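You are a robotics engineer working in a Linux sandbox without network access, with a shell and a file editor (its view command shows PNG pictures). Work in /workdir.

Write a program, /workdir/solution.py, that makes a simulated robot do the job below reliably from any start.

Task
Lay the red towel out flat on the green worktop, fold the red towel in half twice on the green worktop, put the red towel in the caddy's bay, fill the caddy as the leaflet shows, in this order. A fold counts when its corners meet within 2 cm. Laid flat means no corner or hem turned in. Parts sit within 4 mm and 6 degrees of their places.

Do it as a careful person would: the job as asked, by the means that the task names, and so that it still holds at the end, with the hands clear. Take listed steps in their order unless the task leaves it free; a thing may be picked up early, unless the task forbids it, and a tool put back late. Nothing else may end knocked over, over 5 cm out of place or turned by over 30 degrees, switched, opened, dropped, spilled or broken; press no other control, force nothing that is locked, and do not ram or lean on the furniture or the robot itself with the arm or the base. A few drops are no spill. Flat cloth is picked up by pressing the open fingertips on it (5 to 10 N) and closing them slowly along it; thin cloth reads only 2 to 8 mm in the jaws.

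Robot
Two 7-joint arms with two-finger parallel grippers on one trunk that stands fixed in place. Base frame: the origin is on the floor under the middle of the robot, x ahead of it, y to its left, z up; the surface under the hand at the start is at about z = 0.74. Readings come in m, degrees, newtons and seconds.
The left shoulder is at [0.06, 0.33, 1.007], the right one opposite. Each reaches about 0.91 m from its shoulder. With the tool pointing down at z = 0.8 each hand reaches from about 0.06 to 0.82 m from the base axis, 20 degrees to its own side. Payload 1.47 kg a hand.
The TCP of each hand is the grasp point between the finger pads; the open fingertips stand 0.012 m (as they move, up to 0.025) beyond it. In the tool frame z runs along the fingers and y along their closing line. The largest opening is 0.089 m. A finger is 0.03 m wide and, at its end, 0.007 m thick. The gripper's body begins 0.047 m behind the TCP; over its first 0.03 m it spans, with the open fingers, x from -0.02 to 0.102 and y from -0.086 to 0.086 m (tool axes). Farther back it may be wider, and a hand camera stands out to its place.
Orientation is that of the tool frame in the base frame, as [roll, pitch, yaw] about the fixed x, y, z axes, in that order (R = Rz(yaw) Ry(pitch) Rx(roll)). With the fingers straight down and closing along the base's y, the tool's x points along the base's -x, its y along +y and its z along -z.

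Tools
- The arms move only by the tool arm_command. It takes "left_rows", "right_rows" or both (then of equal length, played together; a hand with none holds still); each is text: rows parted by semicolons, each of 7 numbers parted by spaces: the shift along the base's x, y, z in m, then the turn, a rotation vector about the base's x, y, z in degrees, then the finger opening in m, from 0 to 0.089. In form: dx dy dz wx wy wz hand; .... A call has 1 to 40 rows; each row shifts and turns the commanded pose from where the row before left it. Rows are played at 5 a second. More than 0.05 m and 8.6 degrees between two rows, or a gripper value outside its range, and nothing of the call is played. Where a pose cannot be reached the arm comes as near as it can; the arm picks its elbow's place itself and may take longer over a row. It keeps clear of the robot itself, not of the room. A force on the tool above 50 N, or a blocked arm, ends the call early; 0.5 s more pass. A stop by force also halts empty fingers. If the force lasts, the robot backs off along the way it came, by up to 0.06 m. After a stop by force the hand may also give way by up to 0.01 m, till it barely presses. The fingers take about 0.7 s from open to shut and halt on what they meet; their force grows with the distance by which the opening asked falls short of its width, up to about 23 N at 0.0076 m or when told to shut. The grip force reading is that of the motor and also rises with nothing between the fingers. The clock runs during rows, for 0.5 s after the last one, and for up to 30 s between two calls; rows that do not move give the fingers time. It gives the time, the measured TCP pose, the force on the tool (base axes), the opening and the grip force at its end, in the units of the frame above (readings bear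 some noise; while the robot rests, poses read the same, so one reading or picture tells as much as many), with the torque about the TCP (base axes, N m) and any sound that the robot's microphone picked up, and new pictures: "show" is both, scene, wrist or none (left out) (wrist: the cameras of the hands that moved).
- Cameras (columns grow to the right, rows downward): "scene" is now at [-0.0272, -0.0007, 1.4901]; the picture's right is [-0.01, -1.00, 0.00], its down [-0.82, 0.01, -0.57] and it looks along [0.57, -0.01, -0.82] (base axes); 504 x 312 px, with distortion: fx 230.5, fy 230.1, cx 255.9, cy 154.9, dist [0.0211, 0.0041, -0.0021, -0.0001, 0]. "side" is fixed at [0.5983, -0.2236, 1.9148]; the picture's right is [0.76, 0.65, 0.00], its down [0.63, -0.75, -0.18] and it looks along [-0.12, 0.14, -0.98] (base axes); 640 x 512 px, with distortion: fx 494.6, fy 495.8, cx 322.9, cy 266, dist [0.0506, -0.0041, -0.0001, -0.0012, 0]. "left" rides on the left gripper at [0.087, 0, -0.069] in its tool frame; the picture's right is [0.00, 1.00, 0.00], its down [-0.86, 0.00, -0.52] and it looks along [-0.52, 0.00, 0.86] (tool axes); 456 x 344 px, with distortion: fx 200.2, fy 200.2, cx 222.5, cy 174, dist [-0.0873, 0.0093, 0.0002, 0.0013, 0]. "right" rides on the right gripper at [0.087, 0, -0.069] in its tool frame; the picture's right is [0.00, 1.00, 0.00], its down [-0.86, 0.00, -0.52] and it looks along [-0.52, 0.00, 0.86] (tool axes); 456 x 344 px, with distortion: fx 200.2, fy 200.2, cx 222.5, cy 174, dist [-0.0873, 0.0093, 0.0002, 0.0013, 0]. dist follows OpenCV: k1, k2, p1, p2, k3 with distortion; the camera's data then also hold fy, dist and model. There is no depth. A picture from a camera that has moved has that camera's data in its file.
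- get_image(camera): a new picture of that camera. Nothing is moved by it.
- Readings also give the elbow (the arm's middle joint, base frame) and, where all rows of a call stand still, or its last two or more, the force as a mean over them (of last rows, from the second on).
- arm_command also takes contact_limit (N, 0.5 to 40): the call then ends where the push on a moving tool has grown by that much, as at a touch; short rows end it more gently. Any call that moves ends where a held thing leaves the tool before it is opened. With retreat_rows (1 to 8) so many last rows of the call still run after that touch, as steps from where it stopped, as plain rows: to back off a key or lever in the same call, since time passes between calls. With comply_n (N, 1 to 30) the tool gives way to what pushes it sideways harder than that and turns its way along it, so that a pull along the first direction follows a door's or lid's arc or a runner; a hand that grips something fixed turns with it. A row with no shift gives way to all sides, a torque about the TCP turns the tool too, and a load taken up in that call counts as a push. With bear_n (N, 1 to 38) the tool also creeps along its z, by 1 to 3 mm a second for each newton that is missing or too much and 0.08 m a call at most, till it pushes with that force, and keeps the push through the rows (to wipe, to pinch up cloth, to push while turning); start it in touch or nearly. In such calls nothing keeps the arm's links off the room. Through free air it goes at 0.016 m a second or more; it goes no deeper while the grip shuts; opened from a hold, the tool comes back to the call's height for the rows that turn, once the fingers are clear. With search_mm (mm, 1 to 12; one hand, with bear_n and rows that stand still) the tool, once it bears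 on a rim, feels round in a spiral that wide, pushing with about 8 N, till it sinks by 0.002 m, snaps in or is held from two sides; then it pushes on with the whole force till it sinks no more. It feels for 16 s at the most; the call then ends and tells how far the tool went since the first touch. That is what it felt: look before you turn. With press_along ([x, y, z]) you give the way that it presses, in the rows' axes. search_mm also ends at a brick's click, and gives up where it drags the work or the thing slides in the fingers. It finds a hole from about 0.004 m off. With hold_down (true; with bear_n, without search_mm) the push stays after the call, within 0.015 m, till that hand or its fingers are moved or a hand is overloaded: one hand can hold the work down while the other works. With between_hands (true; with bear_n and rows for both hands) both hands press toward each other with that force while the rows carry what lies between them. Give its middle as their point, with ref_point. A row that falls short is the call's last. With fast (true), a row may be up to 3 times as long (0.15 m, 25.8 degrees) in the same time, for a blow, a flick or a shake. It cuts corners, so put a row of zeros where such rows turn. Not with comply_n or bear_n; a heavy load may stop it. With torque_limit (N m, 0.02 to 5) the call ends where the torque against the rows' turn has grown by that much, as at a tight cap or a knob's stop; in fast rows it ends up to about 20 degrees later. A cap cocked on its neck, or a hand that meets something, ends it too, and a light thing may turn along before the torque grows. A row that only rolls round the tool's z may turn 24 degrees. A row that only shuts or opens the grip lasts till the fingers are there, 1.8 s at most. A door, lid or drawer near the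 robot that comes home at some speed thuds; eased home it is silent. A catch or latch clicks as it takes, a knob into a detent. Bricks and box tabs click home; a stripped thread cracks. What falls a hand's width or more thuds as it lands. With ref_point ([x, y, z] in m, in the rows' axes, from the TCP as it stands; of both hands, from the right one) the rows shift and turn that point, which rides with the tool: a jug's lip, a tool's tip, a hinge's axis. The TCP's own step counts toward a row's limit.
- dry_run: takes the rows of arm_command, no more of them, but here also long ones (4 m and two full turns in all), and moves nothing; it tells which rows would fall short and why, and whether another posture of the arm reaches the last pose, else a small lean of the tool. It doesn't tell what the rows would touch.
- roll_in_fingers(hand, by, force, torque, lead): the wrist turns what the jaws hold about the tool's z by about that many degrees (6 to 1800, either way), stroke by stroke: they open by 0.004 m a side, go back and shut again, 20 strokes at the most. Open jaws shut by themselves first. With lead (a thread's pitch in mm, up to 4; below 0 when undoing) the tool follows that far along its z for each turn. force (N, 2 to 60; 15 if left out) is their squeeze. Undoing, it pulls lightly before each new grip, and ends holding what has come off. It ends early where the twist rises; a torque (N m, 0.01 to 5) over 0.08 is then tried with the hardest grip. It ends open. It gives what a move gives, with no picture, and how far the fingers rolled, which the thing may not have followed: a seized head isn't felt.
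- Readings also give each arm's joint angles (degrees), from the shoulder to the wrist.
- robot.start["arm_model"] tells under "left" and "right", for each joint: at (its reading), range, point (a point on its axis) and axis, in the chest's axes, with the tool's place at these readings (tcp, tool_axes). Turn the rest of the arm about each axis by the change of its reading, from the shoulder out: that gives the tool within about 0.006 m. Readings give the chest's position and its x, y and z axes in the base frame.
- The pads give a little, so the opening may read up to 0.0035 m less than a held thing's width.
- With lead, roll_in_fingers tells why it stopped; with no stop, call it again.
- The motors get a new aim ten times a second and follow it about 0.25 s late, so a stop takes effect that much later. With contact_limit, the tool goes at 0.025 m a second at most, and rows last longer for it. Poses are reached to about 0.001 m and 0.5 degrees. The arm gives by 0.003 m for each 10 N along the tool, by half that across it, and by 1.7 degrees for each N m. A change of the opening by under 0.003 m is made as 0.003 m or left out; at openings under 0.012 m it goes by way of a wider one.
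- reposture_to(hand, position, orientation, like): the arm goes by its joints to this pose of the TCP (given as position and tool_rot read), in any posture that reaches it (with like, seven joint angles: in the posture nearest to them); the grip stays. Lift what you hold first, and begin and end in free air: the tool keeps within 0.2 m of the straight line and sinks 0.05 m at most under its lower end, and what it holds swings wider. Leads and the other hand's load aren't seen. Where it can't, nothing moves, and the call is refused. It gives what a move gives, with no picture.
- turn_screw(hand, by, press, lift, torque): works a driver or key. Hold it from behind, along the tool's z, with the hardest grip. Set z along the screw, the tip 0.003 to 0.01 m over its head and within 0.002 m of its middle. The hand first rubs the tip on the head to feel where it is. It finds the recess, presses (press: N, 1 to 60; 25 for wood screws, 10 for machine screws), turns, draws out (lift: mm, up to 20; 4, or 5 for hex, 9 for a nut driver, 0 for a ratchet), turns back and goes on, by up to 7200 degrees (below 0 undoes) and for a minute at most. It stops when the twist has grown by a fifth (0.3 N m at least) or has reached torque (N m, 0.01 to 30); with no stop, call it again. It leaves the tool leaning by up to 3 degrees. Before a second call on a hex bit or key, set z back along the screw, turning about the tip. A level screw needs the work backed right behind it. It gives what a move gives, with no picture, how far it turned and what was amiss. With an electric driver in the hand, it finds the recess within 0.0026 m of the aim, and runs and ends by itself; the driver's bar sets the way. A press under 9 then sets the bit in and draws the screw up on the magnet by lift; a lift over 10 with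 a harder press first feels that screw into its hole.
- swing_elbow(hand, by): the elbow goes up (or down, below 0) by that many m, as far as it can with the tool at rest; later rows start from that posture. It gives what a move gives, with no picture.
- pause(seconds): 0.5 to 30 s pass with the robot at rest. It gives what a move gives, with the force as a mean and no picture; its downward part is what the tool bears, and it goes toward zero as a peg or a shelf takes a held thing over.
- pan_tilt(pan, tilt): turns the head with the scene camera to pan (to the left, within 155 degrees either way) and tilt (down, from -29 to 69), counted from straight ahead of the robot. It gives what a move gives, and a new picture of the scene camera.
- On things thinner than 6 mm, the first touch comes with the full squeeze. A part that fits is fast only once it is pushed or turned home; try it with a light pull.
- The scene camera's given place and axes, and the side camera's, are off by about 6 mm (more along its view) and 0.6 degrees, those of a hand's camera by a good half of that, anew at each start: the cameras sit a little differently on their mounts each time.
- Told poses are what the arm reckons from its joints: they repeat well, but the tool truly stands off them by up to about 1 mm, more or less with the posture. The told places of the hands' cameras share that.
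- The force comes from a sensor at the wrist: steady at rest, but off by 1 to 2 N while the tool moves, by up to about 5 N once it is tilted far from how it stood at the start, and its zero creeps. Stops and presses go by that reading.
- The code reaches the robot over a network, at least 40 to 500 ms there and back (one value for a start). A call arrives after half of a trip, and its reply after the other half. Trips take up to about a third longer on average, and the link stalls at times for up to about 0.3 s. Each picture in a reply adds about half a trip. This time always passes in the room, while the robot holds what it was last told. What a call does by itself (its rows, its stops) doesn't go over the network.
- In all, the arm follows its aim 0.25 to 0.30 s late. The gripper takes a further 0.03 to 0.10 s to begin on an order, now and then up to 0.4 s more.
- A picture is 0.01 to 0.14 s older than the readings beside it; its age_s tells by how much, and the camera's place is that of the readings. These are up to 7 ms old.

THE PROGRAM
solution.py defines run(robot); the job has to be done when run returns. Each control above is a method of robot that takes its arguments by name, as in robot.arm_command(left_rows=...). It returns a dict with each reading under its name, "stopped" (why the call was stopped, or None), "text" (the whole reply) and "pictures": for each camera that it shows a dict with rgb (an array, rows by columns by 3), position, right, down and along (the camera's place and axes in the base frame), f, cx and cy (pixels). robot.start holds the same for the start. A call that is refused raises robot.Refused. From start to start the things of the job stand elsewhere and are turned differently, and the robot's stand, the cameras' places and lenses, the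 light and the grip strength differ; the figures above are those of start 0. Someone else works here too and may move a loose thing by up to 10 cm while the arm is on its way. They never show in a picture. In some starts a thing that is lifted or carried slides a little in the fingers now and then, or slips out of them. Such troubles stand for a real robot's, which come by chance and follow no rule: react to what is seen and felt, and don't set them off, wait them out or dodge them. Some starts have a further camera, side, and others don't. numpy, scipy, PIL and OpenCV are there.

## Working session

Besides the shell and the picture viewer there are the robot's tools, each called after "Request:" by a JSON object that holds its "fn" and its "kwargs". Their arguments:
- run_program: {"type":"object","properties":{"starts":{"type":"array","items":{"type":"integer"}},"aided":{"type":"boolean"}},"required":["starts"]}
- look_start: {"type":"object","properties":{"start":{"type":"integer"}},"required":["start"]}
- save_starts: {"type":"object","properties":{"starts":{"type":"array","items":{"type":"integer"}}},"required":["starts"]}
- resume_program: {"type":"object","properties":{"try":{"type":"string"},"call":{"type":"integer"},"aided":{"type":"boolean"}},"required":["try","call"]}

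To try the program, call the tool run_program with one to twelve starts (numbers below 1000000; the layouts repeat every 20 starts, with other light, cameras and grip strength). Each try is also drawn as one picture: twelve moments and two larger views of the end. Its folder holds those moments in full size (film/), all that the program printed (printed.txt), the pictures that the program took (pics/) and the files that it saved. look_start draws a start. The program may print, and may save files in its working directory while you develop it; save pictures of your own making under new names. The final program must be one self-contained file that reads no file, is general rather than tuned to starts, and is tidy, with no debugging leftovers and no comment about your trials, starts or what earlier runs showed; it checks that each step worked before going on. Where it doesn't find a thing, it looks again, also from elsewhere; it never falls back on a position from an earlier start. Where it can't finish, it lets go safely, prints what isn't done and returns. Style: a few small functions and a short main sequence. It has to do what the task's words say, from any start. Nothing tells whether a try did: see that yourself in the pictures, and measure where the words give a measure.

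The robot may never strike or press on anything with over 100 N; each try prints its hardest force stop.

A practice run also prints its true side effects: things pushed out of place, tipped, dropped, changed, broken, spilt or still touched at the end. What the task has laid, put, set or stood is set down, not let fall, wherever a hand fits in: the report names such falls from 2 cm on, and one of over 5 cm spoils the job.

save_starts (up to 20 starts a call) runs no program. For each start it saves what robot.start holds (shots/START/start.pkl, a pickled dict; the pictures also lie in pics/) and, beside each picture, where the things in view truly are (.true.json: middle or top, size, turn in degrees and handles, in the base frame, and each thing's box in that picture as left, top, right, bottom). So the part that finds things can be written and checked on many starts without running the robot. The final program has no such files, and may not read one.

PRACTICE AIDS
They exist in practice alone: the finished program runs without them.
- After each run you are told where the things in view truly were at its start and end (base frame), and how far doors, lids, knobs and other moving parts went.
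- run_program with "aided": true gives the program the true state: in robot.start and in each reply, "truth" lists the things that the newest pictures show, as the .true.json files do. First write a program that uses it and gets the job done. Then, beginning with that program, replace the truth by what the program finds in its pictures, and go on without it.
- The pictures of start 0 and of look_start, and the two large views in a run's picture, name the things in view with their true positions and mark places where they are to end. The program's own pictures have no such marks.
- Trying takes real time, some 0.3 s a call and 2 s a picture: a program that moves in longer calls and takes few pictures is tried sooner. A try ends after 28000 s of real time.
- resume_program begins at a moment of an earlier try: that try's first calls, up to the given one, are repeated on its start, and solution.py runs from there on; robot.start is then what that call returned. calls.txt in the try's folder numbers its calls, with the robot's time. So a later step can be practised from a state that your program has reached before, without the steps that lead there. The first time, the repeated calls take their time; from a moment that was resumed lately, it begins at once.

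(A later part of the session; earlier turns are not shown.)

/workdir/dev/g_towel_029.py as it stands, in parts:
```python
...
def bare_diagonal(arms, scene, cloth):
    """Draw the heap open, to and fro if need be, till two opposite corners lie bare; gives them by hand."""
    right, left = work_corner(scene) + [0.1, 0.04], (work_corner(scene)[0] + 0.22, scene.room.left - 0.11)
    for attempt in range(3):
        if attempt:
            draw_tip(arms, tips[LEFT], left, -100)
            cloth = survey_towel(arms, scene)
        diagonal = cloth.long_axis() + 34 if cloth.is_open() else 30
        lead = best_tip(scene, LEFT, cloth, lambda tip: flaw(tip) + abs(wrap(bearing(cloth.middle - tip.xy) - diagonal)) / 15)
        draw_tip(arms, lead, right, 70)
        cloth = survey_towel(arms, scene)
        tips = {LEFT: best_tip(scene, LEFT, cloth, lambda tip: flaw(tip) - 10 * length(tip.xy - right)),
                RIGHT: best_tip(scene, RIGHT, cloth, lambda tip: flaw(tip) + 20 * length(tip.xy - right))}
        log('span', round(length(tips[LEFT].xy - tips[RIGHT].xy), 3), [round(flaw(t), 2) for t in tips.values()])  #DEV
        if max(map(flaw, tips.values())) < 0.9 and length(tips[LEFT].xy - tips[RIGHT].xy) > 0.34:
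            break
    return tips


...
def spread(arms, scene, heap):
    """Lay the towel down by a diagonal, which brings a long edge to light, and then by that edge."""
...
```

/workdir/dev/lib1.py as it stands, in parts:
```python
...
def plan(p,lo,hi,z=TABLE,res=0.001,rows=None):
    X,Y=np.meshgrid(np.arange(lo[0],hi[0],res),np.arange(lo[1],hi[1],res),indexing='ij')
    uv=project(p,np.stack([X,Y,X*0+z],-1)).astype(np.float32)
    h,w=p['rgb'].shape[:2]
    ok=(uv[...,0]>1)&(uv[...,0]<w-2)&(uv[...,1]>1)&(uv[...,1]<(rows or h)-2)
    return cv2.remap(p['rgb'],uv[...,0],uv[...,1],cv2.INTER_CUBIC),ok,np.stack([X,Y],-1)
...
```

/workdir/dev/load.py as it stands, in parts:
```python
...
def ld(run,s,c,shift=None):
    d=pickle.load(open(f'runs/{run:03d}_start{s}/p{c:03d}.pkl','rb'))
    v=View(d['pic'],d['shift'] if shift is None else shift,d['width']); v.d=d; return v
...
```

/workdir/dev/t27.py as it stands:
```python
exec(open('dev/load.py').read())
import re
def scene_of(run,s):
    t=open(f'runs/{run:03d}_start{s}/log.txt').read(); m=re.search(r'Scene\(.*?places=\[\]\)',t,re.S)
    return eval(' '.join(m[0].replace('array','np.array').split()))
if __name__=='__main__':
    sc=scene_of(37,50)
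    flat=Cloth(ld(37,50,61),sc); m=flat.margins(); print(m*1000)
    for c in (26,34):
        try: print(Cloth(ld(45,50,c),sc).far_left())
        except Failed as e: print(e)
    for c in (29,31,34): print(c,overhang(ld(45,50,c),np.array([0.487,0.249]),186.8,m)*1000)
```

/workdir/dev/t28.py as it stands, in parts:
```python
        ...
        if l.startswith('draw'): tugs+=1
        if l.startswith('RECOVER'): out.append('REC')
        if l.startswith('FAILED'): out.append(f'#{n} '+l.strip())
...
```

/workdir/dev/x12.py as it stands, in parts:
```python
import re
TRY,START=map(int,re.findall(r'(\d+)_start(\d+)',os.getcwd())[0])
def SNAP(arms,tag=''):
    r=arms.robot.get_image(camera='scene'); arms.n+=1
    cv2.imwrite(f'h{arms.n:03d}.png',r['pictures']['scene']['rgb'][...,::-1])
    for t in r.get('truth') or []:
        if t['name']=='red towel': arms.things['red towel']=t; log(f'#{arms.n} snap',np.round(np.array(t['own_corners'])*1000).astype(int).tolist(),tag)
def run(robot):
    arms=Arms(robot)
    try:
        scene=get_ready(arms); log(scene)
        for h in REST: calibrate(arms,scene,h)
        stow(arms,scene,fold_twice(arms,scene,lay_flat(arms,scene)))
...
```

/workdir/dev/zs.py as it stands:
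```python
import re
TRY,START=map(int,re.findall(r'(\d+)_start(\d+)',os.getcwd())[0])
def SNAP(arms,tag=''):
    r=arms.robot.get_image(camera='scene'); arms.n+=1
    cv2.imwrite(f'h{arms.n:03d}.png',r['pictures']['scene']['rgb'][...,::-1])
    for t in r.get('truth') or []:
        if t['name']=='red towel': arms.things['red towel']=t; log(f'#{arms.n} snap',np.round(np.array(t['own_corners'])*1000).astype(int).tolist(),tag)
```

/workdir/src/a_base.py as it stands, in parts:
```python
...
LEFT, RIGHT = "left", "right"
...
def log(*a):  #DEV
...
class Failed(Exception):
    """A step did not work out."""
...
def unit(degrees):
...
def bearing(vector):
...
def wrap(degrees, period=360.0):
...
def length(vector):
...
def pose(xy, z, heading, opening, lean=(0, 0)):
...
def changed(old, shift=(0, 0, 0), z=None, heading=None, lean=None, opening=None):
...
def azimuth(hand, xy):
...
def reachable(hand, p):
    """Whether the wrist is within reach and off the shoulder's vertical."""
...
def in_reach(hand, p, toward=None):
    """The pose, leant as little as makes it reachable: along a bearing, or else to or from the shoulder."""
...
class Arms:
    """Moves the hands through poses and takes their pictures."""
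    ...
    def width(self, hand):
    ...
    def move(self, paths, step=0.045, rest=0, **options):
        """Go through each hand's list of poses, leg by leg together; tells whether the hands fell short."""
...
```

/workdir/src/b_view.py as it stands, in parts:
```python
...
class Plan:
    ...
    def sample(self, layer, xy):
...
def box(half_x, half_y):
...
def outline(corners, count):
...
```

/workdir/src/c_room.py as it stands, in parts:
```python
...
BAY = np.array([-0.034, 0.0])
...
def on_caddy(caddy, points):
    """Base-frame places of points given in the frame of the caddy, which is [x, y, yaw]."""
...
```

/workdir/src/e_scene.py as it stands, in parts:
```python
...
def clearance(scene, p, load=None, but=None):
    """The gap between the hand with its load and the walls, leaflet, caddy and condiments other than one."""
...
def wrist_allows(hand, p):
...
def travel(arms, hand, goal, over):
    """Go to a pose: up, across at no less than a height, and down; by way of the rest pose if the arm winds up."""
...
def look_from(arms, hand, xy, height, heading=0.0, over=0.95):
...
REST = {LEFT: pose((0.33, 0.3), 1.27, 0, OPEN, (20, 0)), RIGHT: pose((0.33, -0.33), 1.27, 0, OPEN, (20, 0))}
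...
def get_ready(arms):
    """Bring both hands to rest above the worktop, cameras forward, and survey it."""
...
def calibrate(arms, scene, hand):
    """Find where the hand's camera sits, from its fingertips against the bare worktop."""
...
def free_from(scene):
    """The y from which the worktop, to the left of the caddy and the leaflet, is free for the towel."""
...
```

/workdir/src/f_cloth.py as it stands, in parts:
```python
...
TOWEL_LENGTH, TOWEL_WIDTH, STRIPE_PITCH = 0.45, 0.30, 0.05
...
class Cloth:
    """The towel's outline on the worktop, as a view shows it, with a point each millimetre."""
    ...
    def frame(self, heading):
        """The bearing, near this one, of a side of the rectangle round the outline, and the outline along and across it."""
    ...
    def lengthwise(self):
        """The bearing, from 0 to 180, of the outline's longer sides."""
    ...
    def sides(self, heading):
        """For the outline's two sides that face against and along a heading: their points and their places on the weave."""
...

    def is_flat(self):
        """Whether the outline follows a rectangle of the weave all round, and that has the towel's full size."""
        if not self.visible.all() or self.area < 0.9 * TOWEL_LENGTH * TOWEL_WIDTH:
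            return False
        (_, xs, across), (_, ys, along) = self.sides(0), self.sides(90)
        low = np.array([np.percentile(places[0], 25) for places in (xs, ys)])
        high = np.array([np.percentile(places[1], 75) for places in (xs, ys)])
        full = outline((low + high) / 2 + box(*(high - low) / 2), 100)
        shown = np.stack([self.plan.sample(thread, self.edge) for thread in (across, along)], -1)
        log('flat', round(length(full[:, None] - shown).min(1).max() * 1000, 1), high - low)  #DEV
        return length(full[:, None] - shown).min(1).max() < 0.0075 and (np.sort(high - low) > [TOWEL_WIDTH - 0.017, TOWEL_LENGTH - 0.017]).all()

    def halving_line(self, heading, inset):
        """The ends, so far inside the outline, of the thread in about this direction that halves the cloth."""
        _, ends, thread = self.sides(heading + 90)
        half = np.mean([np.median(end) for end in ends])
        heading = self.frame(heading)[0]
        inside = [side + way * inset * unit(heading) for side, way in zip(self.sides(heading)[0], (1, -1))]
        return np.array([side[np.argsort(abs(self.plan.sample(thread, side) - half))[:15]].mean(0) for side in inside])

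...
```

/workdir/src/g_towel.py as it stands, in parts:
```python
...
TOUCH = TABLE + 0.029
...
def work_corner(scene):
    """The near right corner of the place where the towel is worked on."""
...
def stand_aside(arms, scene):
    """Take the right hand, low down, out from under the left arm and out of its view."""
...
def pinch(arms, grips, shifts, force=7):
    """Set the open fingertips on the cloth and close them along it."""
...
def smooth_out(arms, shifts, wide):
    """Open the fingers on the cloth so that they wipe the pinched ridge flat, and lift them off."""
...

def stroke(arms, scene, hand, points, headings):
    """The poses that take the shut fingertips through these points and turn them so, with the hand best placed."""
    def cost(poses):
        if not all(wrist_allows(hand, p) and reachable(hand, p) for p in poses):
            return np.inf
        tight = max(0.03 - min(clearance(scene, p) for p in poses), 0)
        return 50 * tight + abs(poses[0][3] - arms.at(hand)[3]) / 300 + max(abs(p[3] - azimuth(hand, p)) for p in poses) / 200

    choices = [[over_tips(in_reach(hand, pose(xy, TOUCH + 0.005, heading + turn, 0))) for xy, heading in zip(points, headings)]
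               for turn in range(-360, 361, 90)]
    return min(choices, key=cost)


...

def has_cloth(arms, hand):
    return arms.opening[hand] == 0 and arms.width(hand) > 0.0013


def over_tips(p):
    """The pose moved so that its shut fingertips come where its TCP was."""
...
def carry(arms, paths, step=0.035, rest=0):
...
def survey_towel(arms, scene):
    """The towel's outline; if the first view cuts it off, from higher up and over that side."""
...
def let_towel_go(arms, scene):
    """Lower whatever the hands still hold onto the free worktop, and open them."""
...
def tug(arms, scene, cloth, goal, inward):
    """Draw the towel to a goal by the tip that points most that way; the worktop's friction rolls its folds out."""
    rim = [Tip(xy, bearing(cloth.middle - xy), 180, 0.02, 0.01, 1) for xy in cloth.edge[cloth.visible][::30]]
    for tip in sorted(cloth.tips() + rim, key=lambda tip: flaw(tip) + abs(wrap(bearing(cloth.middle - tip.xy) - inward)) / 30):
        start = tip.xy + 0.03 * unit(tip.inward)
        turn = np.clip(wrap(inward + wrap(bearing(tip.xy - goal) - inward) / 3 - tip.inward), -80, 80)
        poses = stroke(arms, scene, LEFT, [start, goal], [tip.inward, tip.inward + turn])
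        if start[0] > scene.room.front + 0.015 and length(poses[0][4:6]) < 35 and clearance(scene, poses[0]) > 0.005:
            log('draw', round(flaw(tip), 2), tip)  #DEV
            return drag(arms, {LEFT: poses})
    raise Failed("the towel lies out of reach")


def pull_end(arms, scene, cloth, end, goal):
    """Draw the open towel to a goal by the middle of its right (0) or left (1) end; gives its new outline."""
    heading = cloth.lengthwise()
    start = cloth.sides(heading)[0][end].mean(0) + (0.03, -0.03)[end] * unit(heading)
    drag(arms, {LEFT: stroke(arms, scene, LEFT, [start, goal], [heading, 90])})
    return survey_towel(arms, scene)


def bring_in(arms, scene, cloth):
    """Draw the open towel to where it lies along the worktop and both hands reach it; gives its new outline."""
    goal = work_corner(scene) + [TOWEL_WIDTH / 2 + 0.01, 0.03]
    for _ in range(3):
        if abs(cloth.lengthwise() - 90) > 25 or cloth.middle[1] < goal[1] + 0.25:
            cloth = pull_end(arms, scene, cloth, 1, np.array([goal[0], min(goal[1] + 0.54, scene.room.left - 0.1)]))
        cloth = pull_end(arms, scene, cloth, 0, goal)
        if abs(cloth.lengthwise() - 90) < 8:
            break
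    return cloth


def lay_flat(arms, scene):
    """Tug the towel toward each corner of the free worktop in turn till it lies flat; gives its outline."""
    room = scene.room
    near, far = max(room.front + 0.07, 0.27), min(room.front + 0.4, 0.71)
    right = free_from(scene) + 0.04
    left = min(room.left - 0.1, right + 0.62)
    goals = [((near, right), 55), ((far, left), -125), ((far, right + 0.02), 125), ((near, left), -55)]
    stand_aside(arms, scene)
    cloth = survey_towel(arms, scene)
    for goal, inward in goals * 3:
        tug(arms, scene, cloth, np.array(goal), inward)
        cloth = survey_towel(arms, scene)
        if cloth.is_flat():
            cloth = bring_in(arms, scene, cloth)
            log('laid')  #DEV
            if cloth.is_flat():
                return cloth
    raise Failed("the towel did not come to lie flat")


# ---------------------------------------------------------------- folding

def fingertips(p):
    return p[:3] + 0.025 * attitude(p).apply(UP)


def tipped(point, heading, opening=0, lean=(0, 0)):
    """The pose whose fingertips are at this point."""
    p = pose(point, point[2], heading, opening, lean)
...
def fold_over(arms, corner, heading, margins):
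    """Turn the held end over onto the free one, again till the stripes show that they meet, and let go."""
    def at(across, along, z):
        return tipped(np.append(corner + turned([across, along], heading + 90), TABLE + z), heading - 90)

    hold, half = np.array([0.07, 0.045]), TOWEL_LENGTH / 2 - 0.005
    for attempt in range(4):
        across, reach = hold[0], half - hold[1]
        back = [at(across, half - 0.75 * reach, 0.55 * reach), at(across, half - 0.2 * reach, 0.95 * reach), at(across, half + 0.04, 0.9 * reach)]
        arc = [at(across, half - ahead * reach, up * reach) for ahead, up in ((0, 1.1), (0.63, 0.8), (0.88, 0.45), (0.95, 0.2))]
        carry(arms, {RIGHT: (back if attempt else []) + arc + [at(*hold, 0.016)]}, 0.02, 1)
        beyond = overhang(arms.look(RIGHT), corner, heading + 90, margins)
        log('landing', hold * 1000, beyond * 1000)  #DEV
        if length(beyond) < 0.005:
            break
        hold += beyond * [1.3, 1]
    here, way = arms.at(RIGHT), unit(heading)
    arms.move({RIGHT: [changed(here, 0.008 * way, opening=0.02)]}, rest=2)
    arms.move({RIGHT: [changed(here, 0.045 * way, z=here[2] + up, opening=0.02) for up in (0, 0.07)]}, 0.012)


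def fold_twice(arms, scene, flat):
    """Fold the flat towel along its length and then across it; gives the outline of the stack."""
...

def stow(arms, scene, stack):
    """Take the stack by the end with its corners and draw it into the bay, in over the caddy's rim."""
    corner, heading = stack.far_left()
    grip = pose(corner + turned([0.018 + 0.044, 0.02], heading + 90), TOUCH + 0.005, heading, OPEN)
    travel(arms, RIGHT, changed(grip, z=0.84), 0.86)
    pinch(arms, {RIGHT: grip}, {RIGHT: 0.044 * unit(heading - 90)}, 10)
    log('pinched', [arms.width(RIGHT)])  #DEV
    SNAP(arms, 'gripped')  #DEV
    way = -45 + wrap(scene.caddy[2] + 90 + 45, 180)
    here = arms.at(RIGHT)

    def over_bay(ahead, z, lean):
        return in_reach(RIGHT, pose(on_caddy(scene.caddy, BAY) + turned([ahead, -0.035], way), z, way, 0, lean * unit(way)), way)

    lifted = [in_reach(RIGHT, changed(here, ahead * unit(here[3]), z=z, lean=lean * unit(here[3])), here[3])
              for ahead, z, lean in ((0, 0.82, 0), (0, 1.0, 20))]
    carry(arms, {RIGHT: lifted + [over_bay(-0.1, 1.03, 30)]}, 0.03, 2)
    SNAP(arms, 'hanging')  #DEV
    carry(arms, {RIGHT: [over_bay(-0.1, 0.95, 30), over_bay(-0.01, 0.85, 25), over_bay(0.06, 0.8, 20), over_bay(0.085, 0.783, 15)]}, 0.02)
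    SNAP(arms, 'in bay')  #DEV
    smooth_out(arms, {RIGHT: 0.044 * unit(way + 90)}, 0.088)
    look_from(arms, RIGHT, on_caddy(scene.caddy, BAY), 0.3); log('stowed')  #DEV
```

View /workdir/view/a.png

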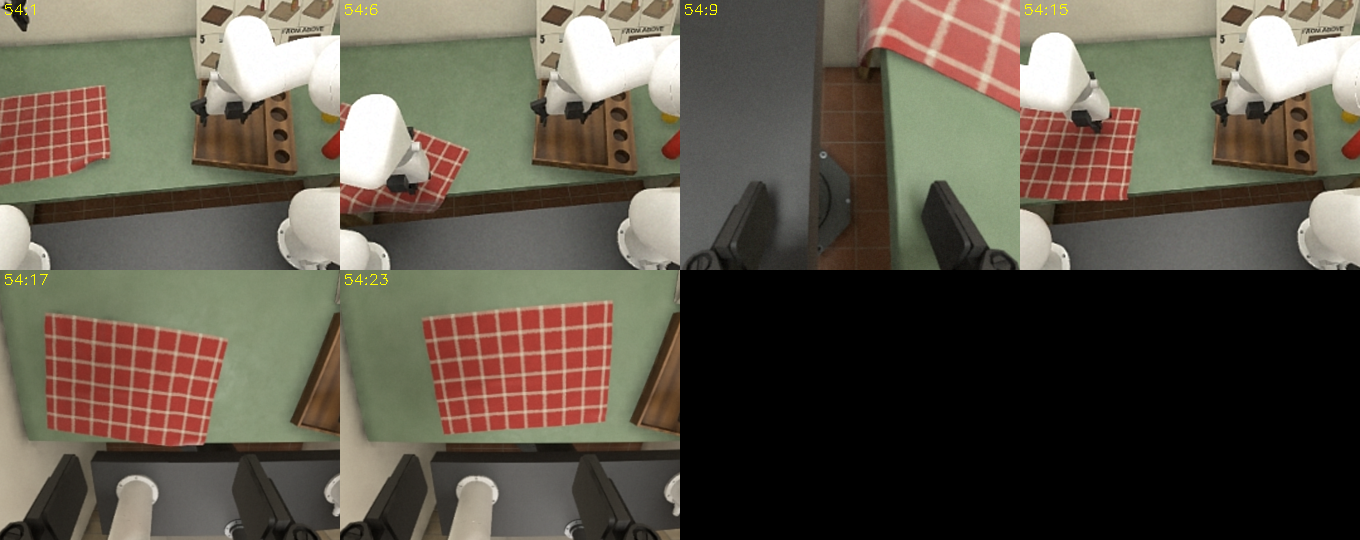

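```bash
cd /workdir
python3 - <<'P'
s=open('src/g_towel.py').read()
a=s.index('def bring_in('); b=s.index('# ---------------------------------------------------------------- folding')
s=s[:a]+'''def bring_in(arms, scene, cloth):
    """Draw the open towel to where it lies along the worktop and both hands reach it; gives its new outline."""
    goal = work_corner(scene) + [TOWEL_WIDTH / 2 + 0.035, 0.03]
    for _ in range(3):
        if abs(cloth.lengthwise() - 90) > 25 or cloth.middle[1] < goal[1] + 0.25:
            cloth = pull_end(arms, scene, cloth, 1, np.array([goal[0], min(goal[1] + 0.54, scene.room.left - 0.1)]))
        cloth = pull_end(arms, scene, cloth, 0, goal)
        if abs(cloth.lengthwise() - 90) < 8 and cloth.edge[:, 0].min() > scene.room.front + 0.012:
            break
    return cloth


def scrape(arms, scene, cloth, place):
    """Draw the towel round till a place on its hem hangs over the worktop's front edge, which opens it, and back."""
    radius, start = max(length(place - cloth.middle) - 0.11, 0.05), bearing(place - cloth.middle) % 360
    hub = np.array([scene.room.front + 0.025 + radius, free_from(scene) + 0.27])
    turns = np.linspace(start, 180, 6)
    points = [middle + radius * unit(turn) for middle, turn in zip(np.linspace(cloth.middle, hub, 6), turns)]
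    log('scrape', place, start)  #DEV
    drag(arms, stroke(arms, scene, points + [points[-1] + [0.16, 0]], [*turns, 180]))


def lay_flat(arms, scene):
    """Tug the towel toward each corner of the free worktop in turn, and open its hems, till it lies flat; gives its outline."""
    room = scene.room
    near, far = max(room.front + 0.07, 0.27), min(room.front + 0.4, 0.71)
    right = free_from(scene) + 0.04
    left = min(room.left - 0.1, right + 0.62)
    goals = [((near, right), 55), ((far, left), -125), ((far, right + 0.02), 125), ((near, left), -55)]
    stand_aside(arms, scene)
    cloth = survey_towel(arms, scene)
    for goal, inward in goals * 4:
        if cloth.is_open():
            cloth = bring_in(arms, scene, cloth)
            log('laid')  #DEV
        if not cloth.is_open():
            tug(arms, scene, cloth, np.array(goal), inward)
        elif (place := cloth.turned_in()) is None:
            return cloth
        else:
            scrape(arms, scene, cloth, place)
        cloth = survey_towel(arms, scene)
    raise Failed("the towel did not come to lie flat")


'''+s[b:]
a=s.index('def stroke('); b=s.index('def has_cloth(')
s=s[:a]+'''def stroke(arms, scene, points, headings):
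    """The poses that take the left hand's shut fingertips through these points and turn them so, with the hand best placed."""
    def cost(poses):
        if not all(wrist_allows(LEFT, p) and reachable(LEFT, p) for p in poses):
            return np.inf
        tight = max(0.03 - min(clearance(scene, p) for p in poses), 0)
        return 50 * tight + abs(poses[0][3] - arms.at(LEFT)[3]) / 300 + max(abs(p[3] - azimuth(LEFT, p)) for p in poses) / 200

    choices = [[over_tips(in_reach(LEFT, pose(xy, TOUCH + 0.005, heading + turn, 0))) for xy, heading in zip(points, headings)]
               for turn in range(-360, 361, 90)]
    return min(choices, key=cost)


def drag(arms, poses):
    """Press the left hand's fingertips on the cloth at the first pose and draw it along through the others."""
    travel(arms, LEFT, changed(poses[0], z=0.81), 0.85)
    arms.move({LEFT: poses[:1]}, 0.02)
    arms.move({LEFT: poses[:1] * 3 + poses}, 0.018, bear_n=5)
    arms.move({LEFT: [changed(arms.at(LEFT), (0, 0, 0.06))]}, 0.03)


'''+s[b:]
s=s.replace("stroke(arms, scene, LEFT, [start, goal], [tip.inward","stroke(arms, scene, [start, goal], [tip.inward").replace("return drag(arms, {LEFT: poses})","return drag(arms, poses)")
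s=s.replace("drag(arms, {LEFT: stroke(arms, scene, LEFT, [start, goal], [heading, 90])})","drag(arms, stroke(arms, scene, [start, goal], [heading, 90]))")
s=s.replace("hold, half = np.array([0.07, 0.045])","hold, half = np.array([0.066, 0.043])")
s=s.replace("""        if length(beyond) < 0.005:
            break
        hold += beyond * [1.3, 1]""","""        if (abs(beyond + 0.003) < 0.012).all():
            break
        hold += (beyond + 0.003) * [1, 0.6]""").replace("for attempt in range(4):\n        across","for attempt in range(3):\n        across")
a=s.index('def stow(')
s=s[:a]+'''def stow(arms, scene, stack, wide=0.088, inset=0.02):
    """Take the stack by its closed end and draw it into the bay, in over the caddy's rim."""
    heading, local = stack.frame(90)
    grip = pose(stack.middle + (np.percentile(local[:, 0], 8) + inset) * unit(heading), TOUCH + 0.005, heading - 180, wide)
    travel(arms, RIGHT, changed(grip, z=0.84), 0.86)
    pinch(arms, {RIGHT: grip}, {RIGHT: np.zeros(2)}, 10)
    log('pinched', [arms.width(RIGHT)])  #DEV
    SNAP(arms, 'gripped')  #DEV
    way = -45 + wrap(scene.caddy[2] + 90 + 45, 180)

    def over_bay(ahead, z, lean):
        return in_reach(RIGHT, pose(on_caddy(scene.caddy, BAY) + ahead * unit(way), z, way, 0, lean * unit(way)), way)

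    here = arms.at(RIGHT)
    if inset > 0.06:
        carry(arms, {RIGHT: [changed(here, z=0.91), over_bay(0, 0.91, 0)]}, 0.025, 2)
        SNAP(arms, 'hanging')  #DEV
        carry(arms, {RIGHT: [over_bay(0, 0.783, 0)]}, 0.02)
    else:
        lifted = [in_reach(RIGHT, changed(here, z=z, lean=lean * unit(here[3])), here[3]) for z, lean in ((0.82, 0), (1.0, 20))]
        carry(arms, {RIGHT: lifted + [over_bay(-0.1, 1.03, 30)]}, 0.03, 2)
        SNAP(arms, 'hanging')  #DEV
        end = 0.105 - inset
        carry(arms, {RIGHT: [over_bay(-0.1, 0.95, 30), over_bay(-0.01, 0.85, 25), over_bay(end - 0.025, 0.8, 20), over_bay(end, 0.783, 15)]}, 0.02)
    SNAP(arms, 'in bay')  #DEV
    smooth_out(arms, {RIGHT: np.zeros(2)}, wide)
    look_from(arms, RIGHT, on_caddy(scene.caddy, BAY), 0.3); log('stowed')  #DEV
'''
open('src/g_towel.py','w').write(s)
f=open('src/f_cloth.py').read()
a=f.index('    def is_flat('); b=f.index('    def halving_line(')
f=f[:a]+'''    def is_open(self):
        return self.area > 0.86 * TOWEL_LENGTH * TOWEL_WIDTH

    def turned_in(self):
        """Where the outline falls most short of a rectangle of the weave that has the towel's size; None if it lies flat."""
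        heading = self.lengthwise()
        (_, ends, along), (_, hems, across) = self.sides(heading), self.sides(heading + 90)
        low = np.array([np.percentile(places[0], 25) for places in (ends, hems)])
        high = np.array([np.percentile(places[1], 75) for places in (ends, hems)])
        full = outline((low + high) / 2 + box(*(high - low) / 2), 100)
        shown = np.stack([self.plan.sample(thread, self.edge) for thread in (along, across)], -1)
        gaps = np.nan_to_num(length(full[:, None] - shown), nan=1)
        worst = gaps[gaps.min(1).argmax()]
        log('flat', round(worst.min() * 1000, 1), high - low)  #DEV
        if worst.min() > 0.0075 or (high - low < [TOWEL_LENGTH - 0.017, TOWEL_WIDTH - 0.017]).any() or not self.visible.all():
            return self.edge[worst.argmin()]
        return None

'''+f[b:]
open('src/f_cloth.py','w').write(f)
P
cat > dev/m4.py <<'P'
ORDER=[21,52,39,44,46,48,50,55,58,60,67,73]
def run(robot):
    arms=Arms(robot); k=ORDER.index(START)
    try:
        scene=get_ready(arms); log(scene)
        for h in REST: calibrate(arms,scene,h)
        v=[(0.088,0.02),(0.065,0.02),(0.088,0.11)][k%3]; log('variant',v)
        stow(arms,scene,fold_twice(arms,scene,lay_flat(arms,scene)),*v)
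    except Failed as e: print(e); log('FAILED',e); SNAP(arms,'failed'); let_towel_go(arms,scene)
P
python3 - <<'P'
s=open('dev/t28.py').read()
s=s.replace("        if l.startswith('RECOVER')","        if l.startswith('variant'): out.append(l[8:].strip())\n        if l.startswith('flat'): out.append('f'+l.split()[1])\n        if l.startswith('scrape'): out.append(f'scrape#{n}')\n        if l.startswith('RECOVER')")
open('dev/t28.py','w').write(s)
P
cat > dev/t29.py <<'P'
exec(open('dev/t27.py').read().split('if __name__')[0])
for run,s,c in ((37,52,71),(37,54,68),(47,54,23),(37,50,61)):
    cl=Cloth(ld(run,s,c),scene_of(37,s)); print(cl.area,cl.is_open(),cl.turned_in())
P
python3 dev/t29.py; cat dev/zs.py dev/m4.py > dev/x12.py; sh dev/mk.sh dev/x12.py
```

```text
0.125531 True [0.36  0.244]
0.125461 True [0.326 0.138]
0.128327 True None
0.127197 True None
1289 solution.py
```

Request:
{"fn": "run_program", "kwargs": {"starts": [21,52,39,44,46,48,50,55,58,60,67,73], "aided": true}}

```text
start 21: the program ran to its end; ended at 407 s after 156 calls; force stops 0; side effects: none; picture: runs/048_start21/film.png
truly, at the start (base frame, m): red towel middle [0.628, 0.329, 0.759], its own corners [[0.579, 0.387, 0.741], [0.555, 0.257, 0.746], [0.681, 0.203, 0.741], [0.742, 0.36, 0.741]], 29% lying open; green worktop top [0.66, -0.05, 0.74], turned 90.0 degrees; caddy's bay top [0.537, -0.288, 0.746], turned -91.0 degrees; barbecue caddy middle [0.537, -0.322, 0.757], turned -91.0 degrees; ketchup bottle middle [0.461, -0.665, 0.818], turned 3.0 degrees; mustard bottle middle [0.409, -0.532, 0.818], turned -59.0 degrees; salt pot middle [0.645, -0.568, 0.781], turned 0.0 degrees; pepper pot middle [0.558, -0.551, 0.781], turned 126.0 degrees
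truly, at the end (base frame, m): red towel middle [0.532, -0.29, 0.758], its own corners [[0.436, -0.269, 0.755], [0.484, -0.32, 0.747], [0.446, -0.217, 0.747], [0.448, -0.247, 0.747]], 22% lying open; green worktop top [0.66, -0.05, 0.74], turned 90.0 degrees; caddy's bay top [0.537, -0.288, 0.746], turned -91.0 degrees; barbecue caddy middle [0.537, -0.322, 0.757], turned -91.0 degrees; ketchup bottle middle [0.461, -0.665, 0.818], turned 3.0 degrees; mustard bottle middle [0.409, -0.532, 0.818], turned -59.0 degrees; salt pot middle [0.645, -0.568, 0.781], turned 0.0 degrees; pepper pot middle [0.558, -0.551, 0.781], turned 126.0 degrees; leaflet middle [0.824, -0.397, 0.873], turned -88.0 degrees

start 52: the program ran to its end; ended at 332 s after 127 calls; force stops 0; side effects: none; picture: runs/048_start52/film.png
truly, at the start (base frame, m): red towel middle [0.523, 0.394, 0.756], its own corners [[0.462, 0.449, 0.741], [0.446, 0.302, 0.741], [0.613, 0.292, 0.741], [0.666, 0.488, 0.741]], 34% lying open; green worktop top [0.56, 0.05, 0.74], turned 90.0 degrees; caddy's bay top [0.456, -0.181, 0.746], turned -93.0 degrees; barbecue caddy middle [0.454, -0.215, 0.757], turned -93.0 degrees; ketchup bottle middle [0.443, -0.555, 0.818], turned -80.0 degrees; mustard bottle middle [0.432, -0.45, 0.818], turned 172.0 degrees; salt pot middle [0.536, -0.424, 0.781], turned -120.0 degrees; pepper pot middle [0.327, -0.501, 0.781], turned -82.0 degrees; leaflet middle [0.73, -0.274, 0.873], turned -90.0 degrees
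truly, at the end (base frame, m): red towel middle [0.462, -0.181, 0.752], its own corners [[0.358, -0.117, 0.751], [0.347, -0.125, 0.751], [0.356, -0.108, 0.747], [0.363, -0.106, 0.747]], 26% lying open; green worktop top [0.56, 0.05, 0.74], turned 90.0 degrees; caddy's bay top [0.456, -0.181, 0.746], turned -93.0 degrees; barbecue caddy middle [0.454, -0.215, 0.757], turned -93.0 degrees; ketchup bottle middle [0.443, -0.555, 0.818], turned -80.0 degrees; mustard bottle middle [0.432, -0.45, 0.818], turned 172.0 degrees; salt pot middle [0.536, -0.424, 0.781], turned -120.0 degrees; pepper pot middle [0.327, -0.501, 0.781], turned -82.0 degrees; leaflet middle [0.73, -0.274, 0.873], turned -90.0 degrees

start 39: the program ran to its end; ended at 478 s after 174 calls; force stops 0; side effects: none; picture: runs/048_start39/film.png
truly, at the start (base frame, m): red towel middle [0.614, 0.35, 0.757], its own corners [[0.556, 0.387, 0.741], [0.571, 0.246, 0.741], [0.704, 0.239, 0.741], [0.74, 0.451, 0.742]], 33% lying open; green worktop top [0.61, -0.05, 0.74], turned 90.0 degrees; caddy's bay top [0.495, -0.28, 0.746], turned -92.0 degrees; barbecue caddy middle [0.494, -0.314, 0.757], turned -92.0 degrees; ketchup bottle middle [0.427, -0.507, 0.818], turned 169.0 degrees; mustard bottle middle [0.44, -0.645, 0.818], turned -40.0 degrees; salt pot middle [0.579, -0.561, 0.781], turned -112.0 degrees; pepper pot middle [0.591, -0.629, 0.781], turned -107.0 degrees
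truly, at the end (base frame, m): red towel middle [0.497, -0.223, 0.759], its own corners [[0.457, -0.266, 0.747], [0.441, -0.276, 0.747], [0.517, -0.051, 0.743], [0.517, -0.052, 0.741]], 30% lying open; green worktop top [0.61, -0.05, 0.74], turned 90.0 degrees; caddy's bay top [0.495, -0.28, 0.746], turned -92.0 degrees; barbecue caddy middle [0.494, -0.314, 0.757], turned -92.0 degrees; ketchup bottle middle [0.427, -0.507, 0.818], turned 169.0 degrees; mustard bottle middle [0.44, -0.645, 0.818], turned -40.0 degrees; salt pot middle [0.579, -0.561, 0.781], turned -112.0 degrees; pepper pot middle [0.591, -0.629, 0.781], turned -107.0 degrees; leaflet middle [0.771, -0.353, 0.873], turned -92.0 degrees

start 44: the program ran to its end; ended at 197 s after 84 calls; force stops 0; side effects: none; picture: runs/048_start44/film.png
truly, at the start (base frame, m): red towel middle [0.388, 0.388, 0.757], its own corners [[0.362, 0.458, 0.741], [0.262, 0.346, 0.741], [0.398, 0.252, 0.741], [0.566, 0.396, 0.741]], 37% lying open; green worktop top [0.46, 0.0, 0.74], turned 90.0 degrees; caddy's bay top [0.352, -0.199, 0.746], turned -82.0 degrees; barbecue caddy middle [0.357, -0.233, 0.757], turned -82.0 degrees; ketchup bottle middle [0.325, -0.621, 0.818], turned 20.0 degrees; mustard bottle middle [0.445, -0.474, 0.818], turned 52.0 degrees; salt pot middle [0.445, -0.58, 0.781], turned 120.0 degrees; pepper pot middle [0.325, -0.516, 0.781], turned -9.0 degrees; leaflet middle [0.634, -0.34, 0.873], turned -90.0 degrees
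truly, at the end (base frame, m): red towel middle [0.363, -0.213, 0.754], its own corners [[0.245, -0.158, 0.747], [0.292, -0.157, 0.747], [0.26, -0.151, 0.747], [0.244, -0.166, 0.749]], 24% lying open; green worktop top [0.46, 0.0, 0.74], turned 90.0 degrees; caddy's bay top [0.352, -0.199, 0.746], turned -82.0 degrees; barbecue caddy middle [0.357, -0.233, 0.757], turned -82.0 degrees; ketchup bottle middle [0.325, -0.621, 0.818], turned 20.0 degrees; mustard bottle middle [0.445, -0.474, 0.818], turned 52.0 degrees; salt pot middle [0.445, -0.58, 0.781], turned 120.0 degrees; pepper pot middle [0.325, -0.516, 0.781], turned -9.0 degrees; leaflet middle [0.634, -0.34, 0.873], turned -90.0 degrees

start 46: the program ran to its end; ended at 330 s after 124 calls; force stops 0; side effects: none; picture: runs/048_start46/film.png
truly, at the start (base frame, m): red towel middle [0.547, 0.381, 0.757], its own corners [[0.506, 0.434, 0.741], [0.43, 0.304, 0.741], [0.553, 0.224, 0.741], [0.695, 0.439, 0.741]], 35% lying open; green worktop top [0.56, -0.05, 0.74], turned 90.0 degrees; caddy's bay top [0.463, -0.212, 0.746], turned -89.0 degrees; barbecue caddy middle [0.463, -0.246, 0.757], turned -89.0 degrees; ketchup bottle middle [0.455, -0.509, 0.818], turned 122.0 degrees; mustard bottle middle [0.391, -0.653, 0.818], turned -141.0 degrees; salt pot middle [0.473, -0.661, 0.781], turned -30.0 degrees; pepper pot middle [0.572, -0.514, 0.781], turned 95.0 degrees
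truly, at the end (base frame, m): red towel middle [0.473, -0.213, 0.758], its own corners [[0.37, -0.146, 0.747], [0.359, -0.161, 0.753], [0.408, -0.177, 0.749], [0.464, -0.194, 0.747]], 23% lying open; green worktop top [0.56, -0.05, 0.74], turned 90.0 degrees; caddy's bay top [0.463, -0.212, 0.746], turned -89.0 degrees; barbecue caddy middle [0.463, -0.246, 0.757], turned -89.0 degrees; ketchup bottle middle [0.455, -0.509, 0.818], turned 122.0 degrees; mustard bottle middle [0.391, -0.653, 0.818], turned -141.0 degrees; salt pot middle [0.473, -0.661, 0.781], turned -30.0 degrees; pepper pot middle [0.572, -0.514, 0.781], turned 95.0 degrees; leaflet middle [0.734, -0.39, 0.873], turned -90.0 degrees

start 48: the program ran to its end; ended at 248 s after 99 calls; force stops 0; side effects: none; picture: runs/048_start48/film.png
truly, at the start (base frame, m): red towel middle [0.552, 0.279, 0.759], its own corners [[0.498, 0.333, 0.741], [0.463, 0.2, 0.741], [0.589, 0.159, 0.741], [0.71, 0.315, 0.741]], 30% lying open; green worktop top [0.61, -0.1, 0.74], turned 90.0 degrees; caddy's bay top [0.525, -0.334, 0.746], turned -180.0 degrees; barbecue caddy middle [0.491, -0.335, 0.757], turned -180.0 degrees; ketchup bottle middle [0.471, -0.525, 0.818], turned -9.0 degrees; mustard bottle middle [0.595, -0.568, 0.818], turned 14.0 degrees; salt pot middle [0.638, -0.655, 0.781], turned 160.0 degrees; pepper pot middle [0.428, -0.629, 0.781], turned 45.0 degrees; leaflet middle [0.783, -0.49, 0.873], turned -90.0 degrees
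truly, at the end (base frame, m): red towel middle [0.536, -0.327, 0.76], its own corners [[0.591, -0.226, 0.747], [0.577, -0.215, 0.747], [0.526, -0.236, 0.747], [0.527, -0.236, 0.748]], 20% lying open; green worktop top [0.61, -0.1, 0.74], turned 90.0 degrees; caddy's bay top [0.525, -0.334, 0.746], turned -180.0 degrees; barbecue caddy middle [0.491, -0.335, 0.757], turned -180.0 degrees; ketchup bottle middle [0.471, -0.525, 0.818], turned -9.0 degrees; mustard bottle middle [0.595, -0.568, 0.818], turned 14.0 degrees; salt pot middle [0.638, -0.655, 0.781], turned 160.0 degrees; pepper pot middle [0.428, -0.629, 0.781], turned 45.0 degrees; leaflet middle [0.783, -0.49, 0.873], turned -90.0 degrees

start 50: the program ran to its end; ended at 338 s after 137 calls; force stops 0; side effects: none; picture: runs/048_start50/film.png
truly, at the start (base frame, m): red towel middle [0.553, 0.315, 0.758], its own corners [[0.49, 0.348, 0.741], [0.478, 0.2, 0.742], [0.646, 0.228, 0.741], [0.682, 0.42, 0.741]], 33% lying open; green worktop top [0.61, -0.1, 0.74], turned 90.0 degrees; caddy's bay top [0.501, -0.291, 0.746], turned -94.0 degrees; barbecue caddy middle [0.498, -0.325, 0.757], turned -94.0 degrees; ketchup bottle middle [0.406, -0.661, 0.818], turned 102.0 degrees; mustard bottle middle [0.494, -0.585, 0.818], turned -156.0 degrees; salt pot middle [0.634, -0.576, 0.781], turned -107.0 degrees; pepper pot middle [0.655, -0.66, 0.781], turned -117.0 degrees; leaflet middle [0.768, -0.32, 0.873], turned -92.0 degrees
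truly, at the end (base frame, m): red towel middle [0.505, -0.299, 0.755], its own corners [[0.399, -0.243, 0.747], [0.384, -0.277, 0.749], [0.383, -0.269, 0.748], [0.391, -0.258, 0.747]], 24% lying open; green worktop top [0.61, -0.1, 0.74], turned 90.0 degrees; caddy's bay top [0.501, -0.291, 0.746], turned -94.0 degrees; barbecue caddy middle [0.498, -0.325, 0.757], turned -94.0 degrees; ketchup bottle middle [0.406, -0.661, 0.818], turned 102.0 degrees; mustard bottle middle [0.494, -0.585, 0.818], turned -156.0 degrees; salt pot middle [0.634, -0.576, 0.781], turned -107.0 degrees; pepper pot middle [0.655, -0.66, 0.781], turned -117.0 degrees; leaflet middle [0.768, -0.32, 0.873], turned -92.0 degrees

start 55: the program ran to its end; ended at 242 s after 95 calls; force stops 0; side effects: none; picture: runs/048_start55/film.png
truly, at the start (base frame, m): red towel middle [0.66, 0.312, 0.757], its own corners [[0.624, 0.391, 0.741], [0.568, 0.255, 0.742], [0.686, 0.185, 0.741], [0.804, 0.343, 0.741]], 31% lying open; green worktop top [0.66, -0.1, 0.74], turned 90.0 degrees; caddy's bay top [0.541, -0.271, 0.746], turned -91.0 degrees; barbecue caddy middle [0.541, -0.305, 0.757], turned -91.0 degrees; ketchup bottle middle [0.502, -0.676, 0.818], turned -179.0 degrees; mustard bottle middle [0.548, -0.515, 0.818], turned -57.0 degrees; salt pot middle [0.647, -0.497, 0.781], turned -50.0 degrees; pepper pot middle [0.47, -0.562, 0.781], turned 12.0 degrees
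truly, at the end (base frame, m): red towel middle [0.551, -0.269, 0.762], its own corners [[0.453, -0.239, 0.748], [0.471, -0.239, 0.747], [0.508, -0.217, 0.747], [0.445, -0.258, 0.757]], 21% lying open; green worktop top [0.66, -0.1, 0.74], turned 90.0 degrees; caddy's bay top [0.541, -0.271, 0.746], turned -91.0 degrees; barbecue caddy middle [0.541, -0.305, 0.757], turned -91.0 degrees; ketchup bottle middle [0.502, -0.676, 0.818], turned -179.0 degrees; mustard bottle middle [0.548, -0.515, 0.818], turned -57.0 degrees; salt pot middle [0.647, -0.497, 0.781], turned -50.0 degrees; pepper pot middle [0.47, -0.562, 0.781], turned 12.0 degrees; leaflet middle [0.822, -0.41, 0.873], turned -89.0 degrees

start 58: the program ran to its end; ended at 369 s after 150 calls; force stops 0; side effects: none; picture: runs/048_start58/film.png
truly, at the start (base frame, m): red towel middle [0.547, 0.271, 0.758], its own corners [[0.525, 0.339, 0.741], [0.443, 0.228, 0.743], [0.547, 0.119, 0.741], [0.706, 0.265, 0.741]], 32% lying open; green worktop top [0.56, -0.1, 0.74], turned 90.0 degrees; caddy's bay top [0.508, -0.367, 0.746], turned 177.0 degrees; barbecue caddy middle [0.474, -0.365, 0.757], turned 177.0 degrees; ketchup bottle middle [0.533, -0.56, 0.818], turned -79.0 degrees; mustard bottle middle [0.473, -0.696, 0.818], turned 105.0 degrees; salt pot middle [0.468, -0.564, 0.781], turned 99.0 degrees; pepper pot middle [0.36, -0.676, 0.781], turned 166.0 degrees; leaflet middle [0.734, -0.44, 0.873], turned -90.0 degrees
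truly, at the end (base frame, m): red towel middle [0.494, -0.355, 0.757], its own corners [[0.548, -0.273, 0.747], [0.49, -0.263, 0.747], [0.568, -0.26, 0.761], [0.563, -0.268, 0.748]], 22% lying open; green worktop top [0.56, -0.1, 0.74], turned 90.0 degrees; caddy's bay top [0.508, -0.367, 0.746], turned 177.0 degrees; barbecue caddy middle [0.474, -0.365, 0.757], turned 177.0 degrees; ketchup bottle middle [0.533, -0.56, 0.818], turned -79.0 degrees; mustard bottle middle [0.473, -0.696, 0.818], turned 105.0 degrees; salt pot middle [0.468, -0.564, 0.781], turned 99.0 degrees; pepper pot middle [0.36, -0.676, 0.781], turned 166.0 degrees; leaflet middle [0.734, -0.44, 0.873], turned -90.0 degrees

start 60: the program ran to its end; ended at 338 s after 130 calls; force stops 0; side effects: none; picture: runs/048_start60/film.png
truly, at the start (base frame, m): red towel middle [0.486, 0.391, 0.755], its own corners [[0.424, 0.437, 0.741], [0.395, 0.29, 0.742], [0.565, 0.272, 0.741], [0.647, 0.469, 0.741]], 37% lying open; green worktop top [0.56, 0.0, 0.74], turned 90.0 degrees; caddy's bay top [0.453, -0.216, 0.746], turned -96.0 degrees; barbecue caddy middle [0.45, -0.25, 0.757], turned -96.0 degrees; ketchup bottle middle [0.454, -0.467, 0.818], turned -83.0 degrees; mustard bottle middle [0.458, -0.546, 0.818], turned -80.0 degrees; salt pot middle [0.379, -0.552, 0.781], turned 153.0 degrees; pepper pot middle [0.361, -0.473, 0.781], turned -17.0 degrees; leaflet middle [0.729, -0.312, 0.873], turned -90.0 degrees
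truly, at the end (base frame, m): red towel middle [0.456, -0.213, 0.761], its own corners [[0.411, -0.153, 0.751], [0.329, -0.19, 0.749], [0.385, -0.166, 0.747], [0.382, -0.176, 0.747]], 24% lying open; green worktop top [0.56, 0.0, 0.74], turned 90.0 degrees; caddy's bay top [0.453, -0.216, 0.746], turned -96.0 degrees; barbecue caddy middle [0.45, -0.25, 0.757], turned -96.0 degrees; ketchup bottle middle [0.454, -0.467, 0.818], turned -83.0 degrees; mustard bottle middle [0.458, -0.546, 0.818], turned -80.0 degrees; salt pot middle [0.379, -0.552, 0.781], turned 153.0 degrees; pepper pot middle [0.361, -0.473, 0.781], turned -17.0 degrees; leaflet middle [0.729, -0.312, 0.873], turned -90.0 degrees

start 67: the program ran to its end; ended at 232 s after 100 calls; force stops 0; side effects: none; picture: runs/048_start67/film.png
truly, at the start (base frame, m): red towel middle [0.484, 0.405, 0.76], its own corners [[0.425, 0.471, 0.741], [0.392, 0.336, 0.752], [0.519, 0.285, 0.741], [0.594, 0.481, 0.741]], 29% lying open; green worktop top [0.46, 0.05, 0.74], turned 90.0 degrees; caddy's bay top [0.34, -0.209, 0.746], turned -91.0 degrees; barbecue caddy middle [0.339, -0.243, 0.757], turned -91.0 degrees; ketchup bottle middle [0.371, -0.457, 0.818], turned 166.0 degrees; mustard bottle middle [0.236, -0.434, 0.818], turned 91.0 degrees; salt pot middle [0.444, -0.472, 0.781], turned 55.0 degrees; pepper pot middle [0.329, -0.525, 0.781], turned 179.0 degrees; leaflet middle [0.608, -0.285, 0.873], turned -89.0 degrees
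truly, at the end (base frame, m): red towel middle [0.339, -0.21, 0.757], its own corners [[0.276, -0.147, 0.747], [0.272, -0.147, 0.747], [0.304, -0.113, 0.747], [0.212, -0.206, 0.755]], 26% lying open; green worktop top [0.46, 0.05, 0.74], turned 90.0 degrees; caddy's bay top [0.34, -0.209, 0.746], turned -91.0 degrees; barbecue caddy middle [0.339, -0.243, 0.757], turned -91.0 degrees; ketchup bottle middle [0.371, -0.457, 0.818], turned 166.0 degrees; mustard bottle middle [0.236, -0.434, 0.818], turned 91.0 degrees; salt pot middle [0.444, -0.472, 0.781], turned 55.0 degrees; pepper pot middle [0.329, -0.525, 0.781], turned 179.0 degrees; leaflet middle [0.608, -0.285, 0.873], turned -89.0 degrees

start 73: the program ran to its end; ended at 292 s after 123 calls; force stops 0; side effects: none; picture: runs/048_start73/film.png
truly, at the start (base frame, m): red towel middle [0.636, 0.329, 0.757], its own corners [[0.572, 0.376, 0.741], [0.568, 0.236, 0.741], [0.712, 0.213, 0.741], [0.807, 0.415, 0.741]], 35% lying open; green worktop top [0.66, -0.05, 0.74], turned 90.0 degrees; caddy's bay top [0.568, -0.23, 0.746], turned -97.0 degrees; barbecue caddy middle [0.564, -0.263, 0.757], turned -97.0 degrees; ketchup bottle middle [0.502, -0.673, 0.818], turned -18.0 degrees; mustard bottle middle [0.445, -0.602, 0.818], turned -175.0 degrees; salt pot middle [0.657, -0.513, 0.781], turned -95.0 degrees; pepper pot middle [0.431, -0.471, 0.781], turned -17.0 degrees
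truly, at the end (base frame, m): red towel middle [0.58, -0.214, 0.758], its own corners [[0.49, -0.139, 0.747], [0.484, -0.153, 0.747], [0.504, -0.172, 0.747], [0.522, -0.177, 0.747]], 21% lying open; green worktop top [0.66, -0.05, 0.74], turned 90.0 degrees; caddy's bay top [0.568, -0.23, 0.746], turned -97.0 degrees; barbecue caddy middle [0.564, -0.263, 0.757], turned -97.0 degrees; ketchup bottle middle [0.502, -0.673, 0.818], turned -18.0 degrees; mustard bottle middle [0.445, -0.602, 0.818], turned -175.0 degrees; salt pot middle [0.657, -0.513, 0.781], turned -95.0 degrees; pepper pot middle [0.431, -0.471, 0.781], turned -17.0 degrees; leaflet middle [0.834, -0.39, 0.873], turned -90.0 degrees
```

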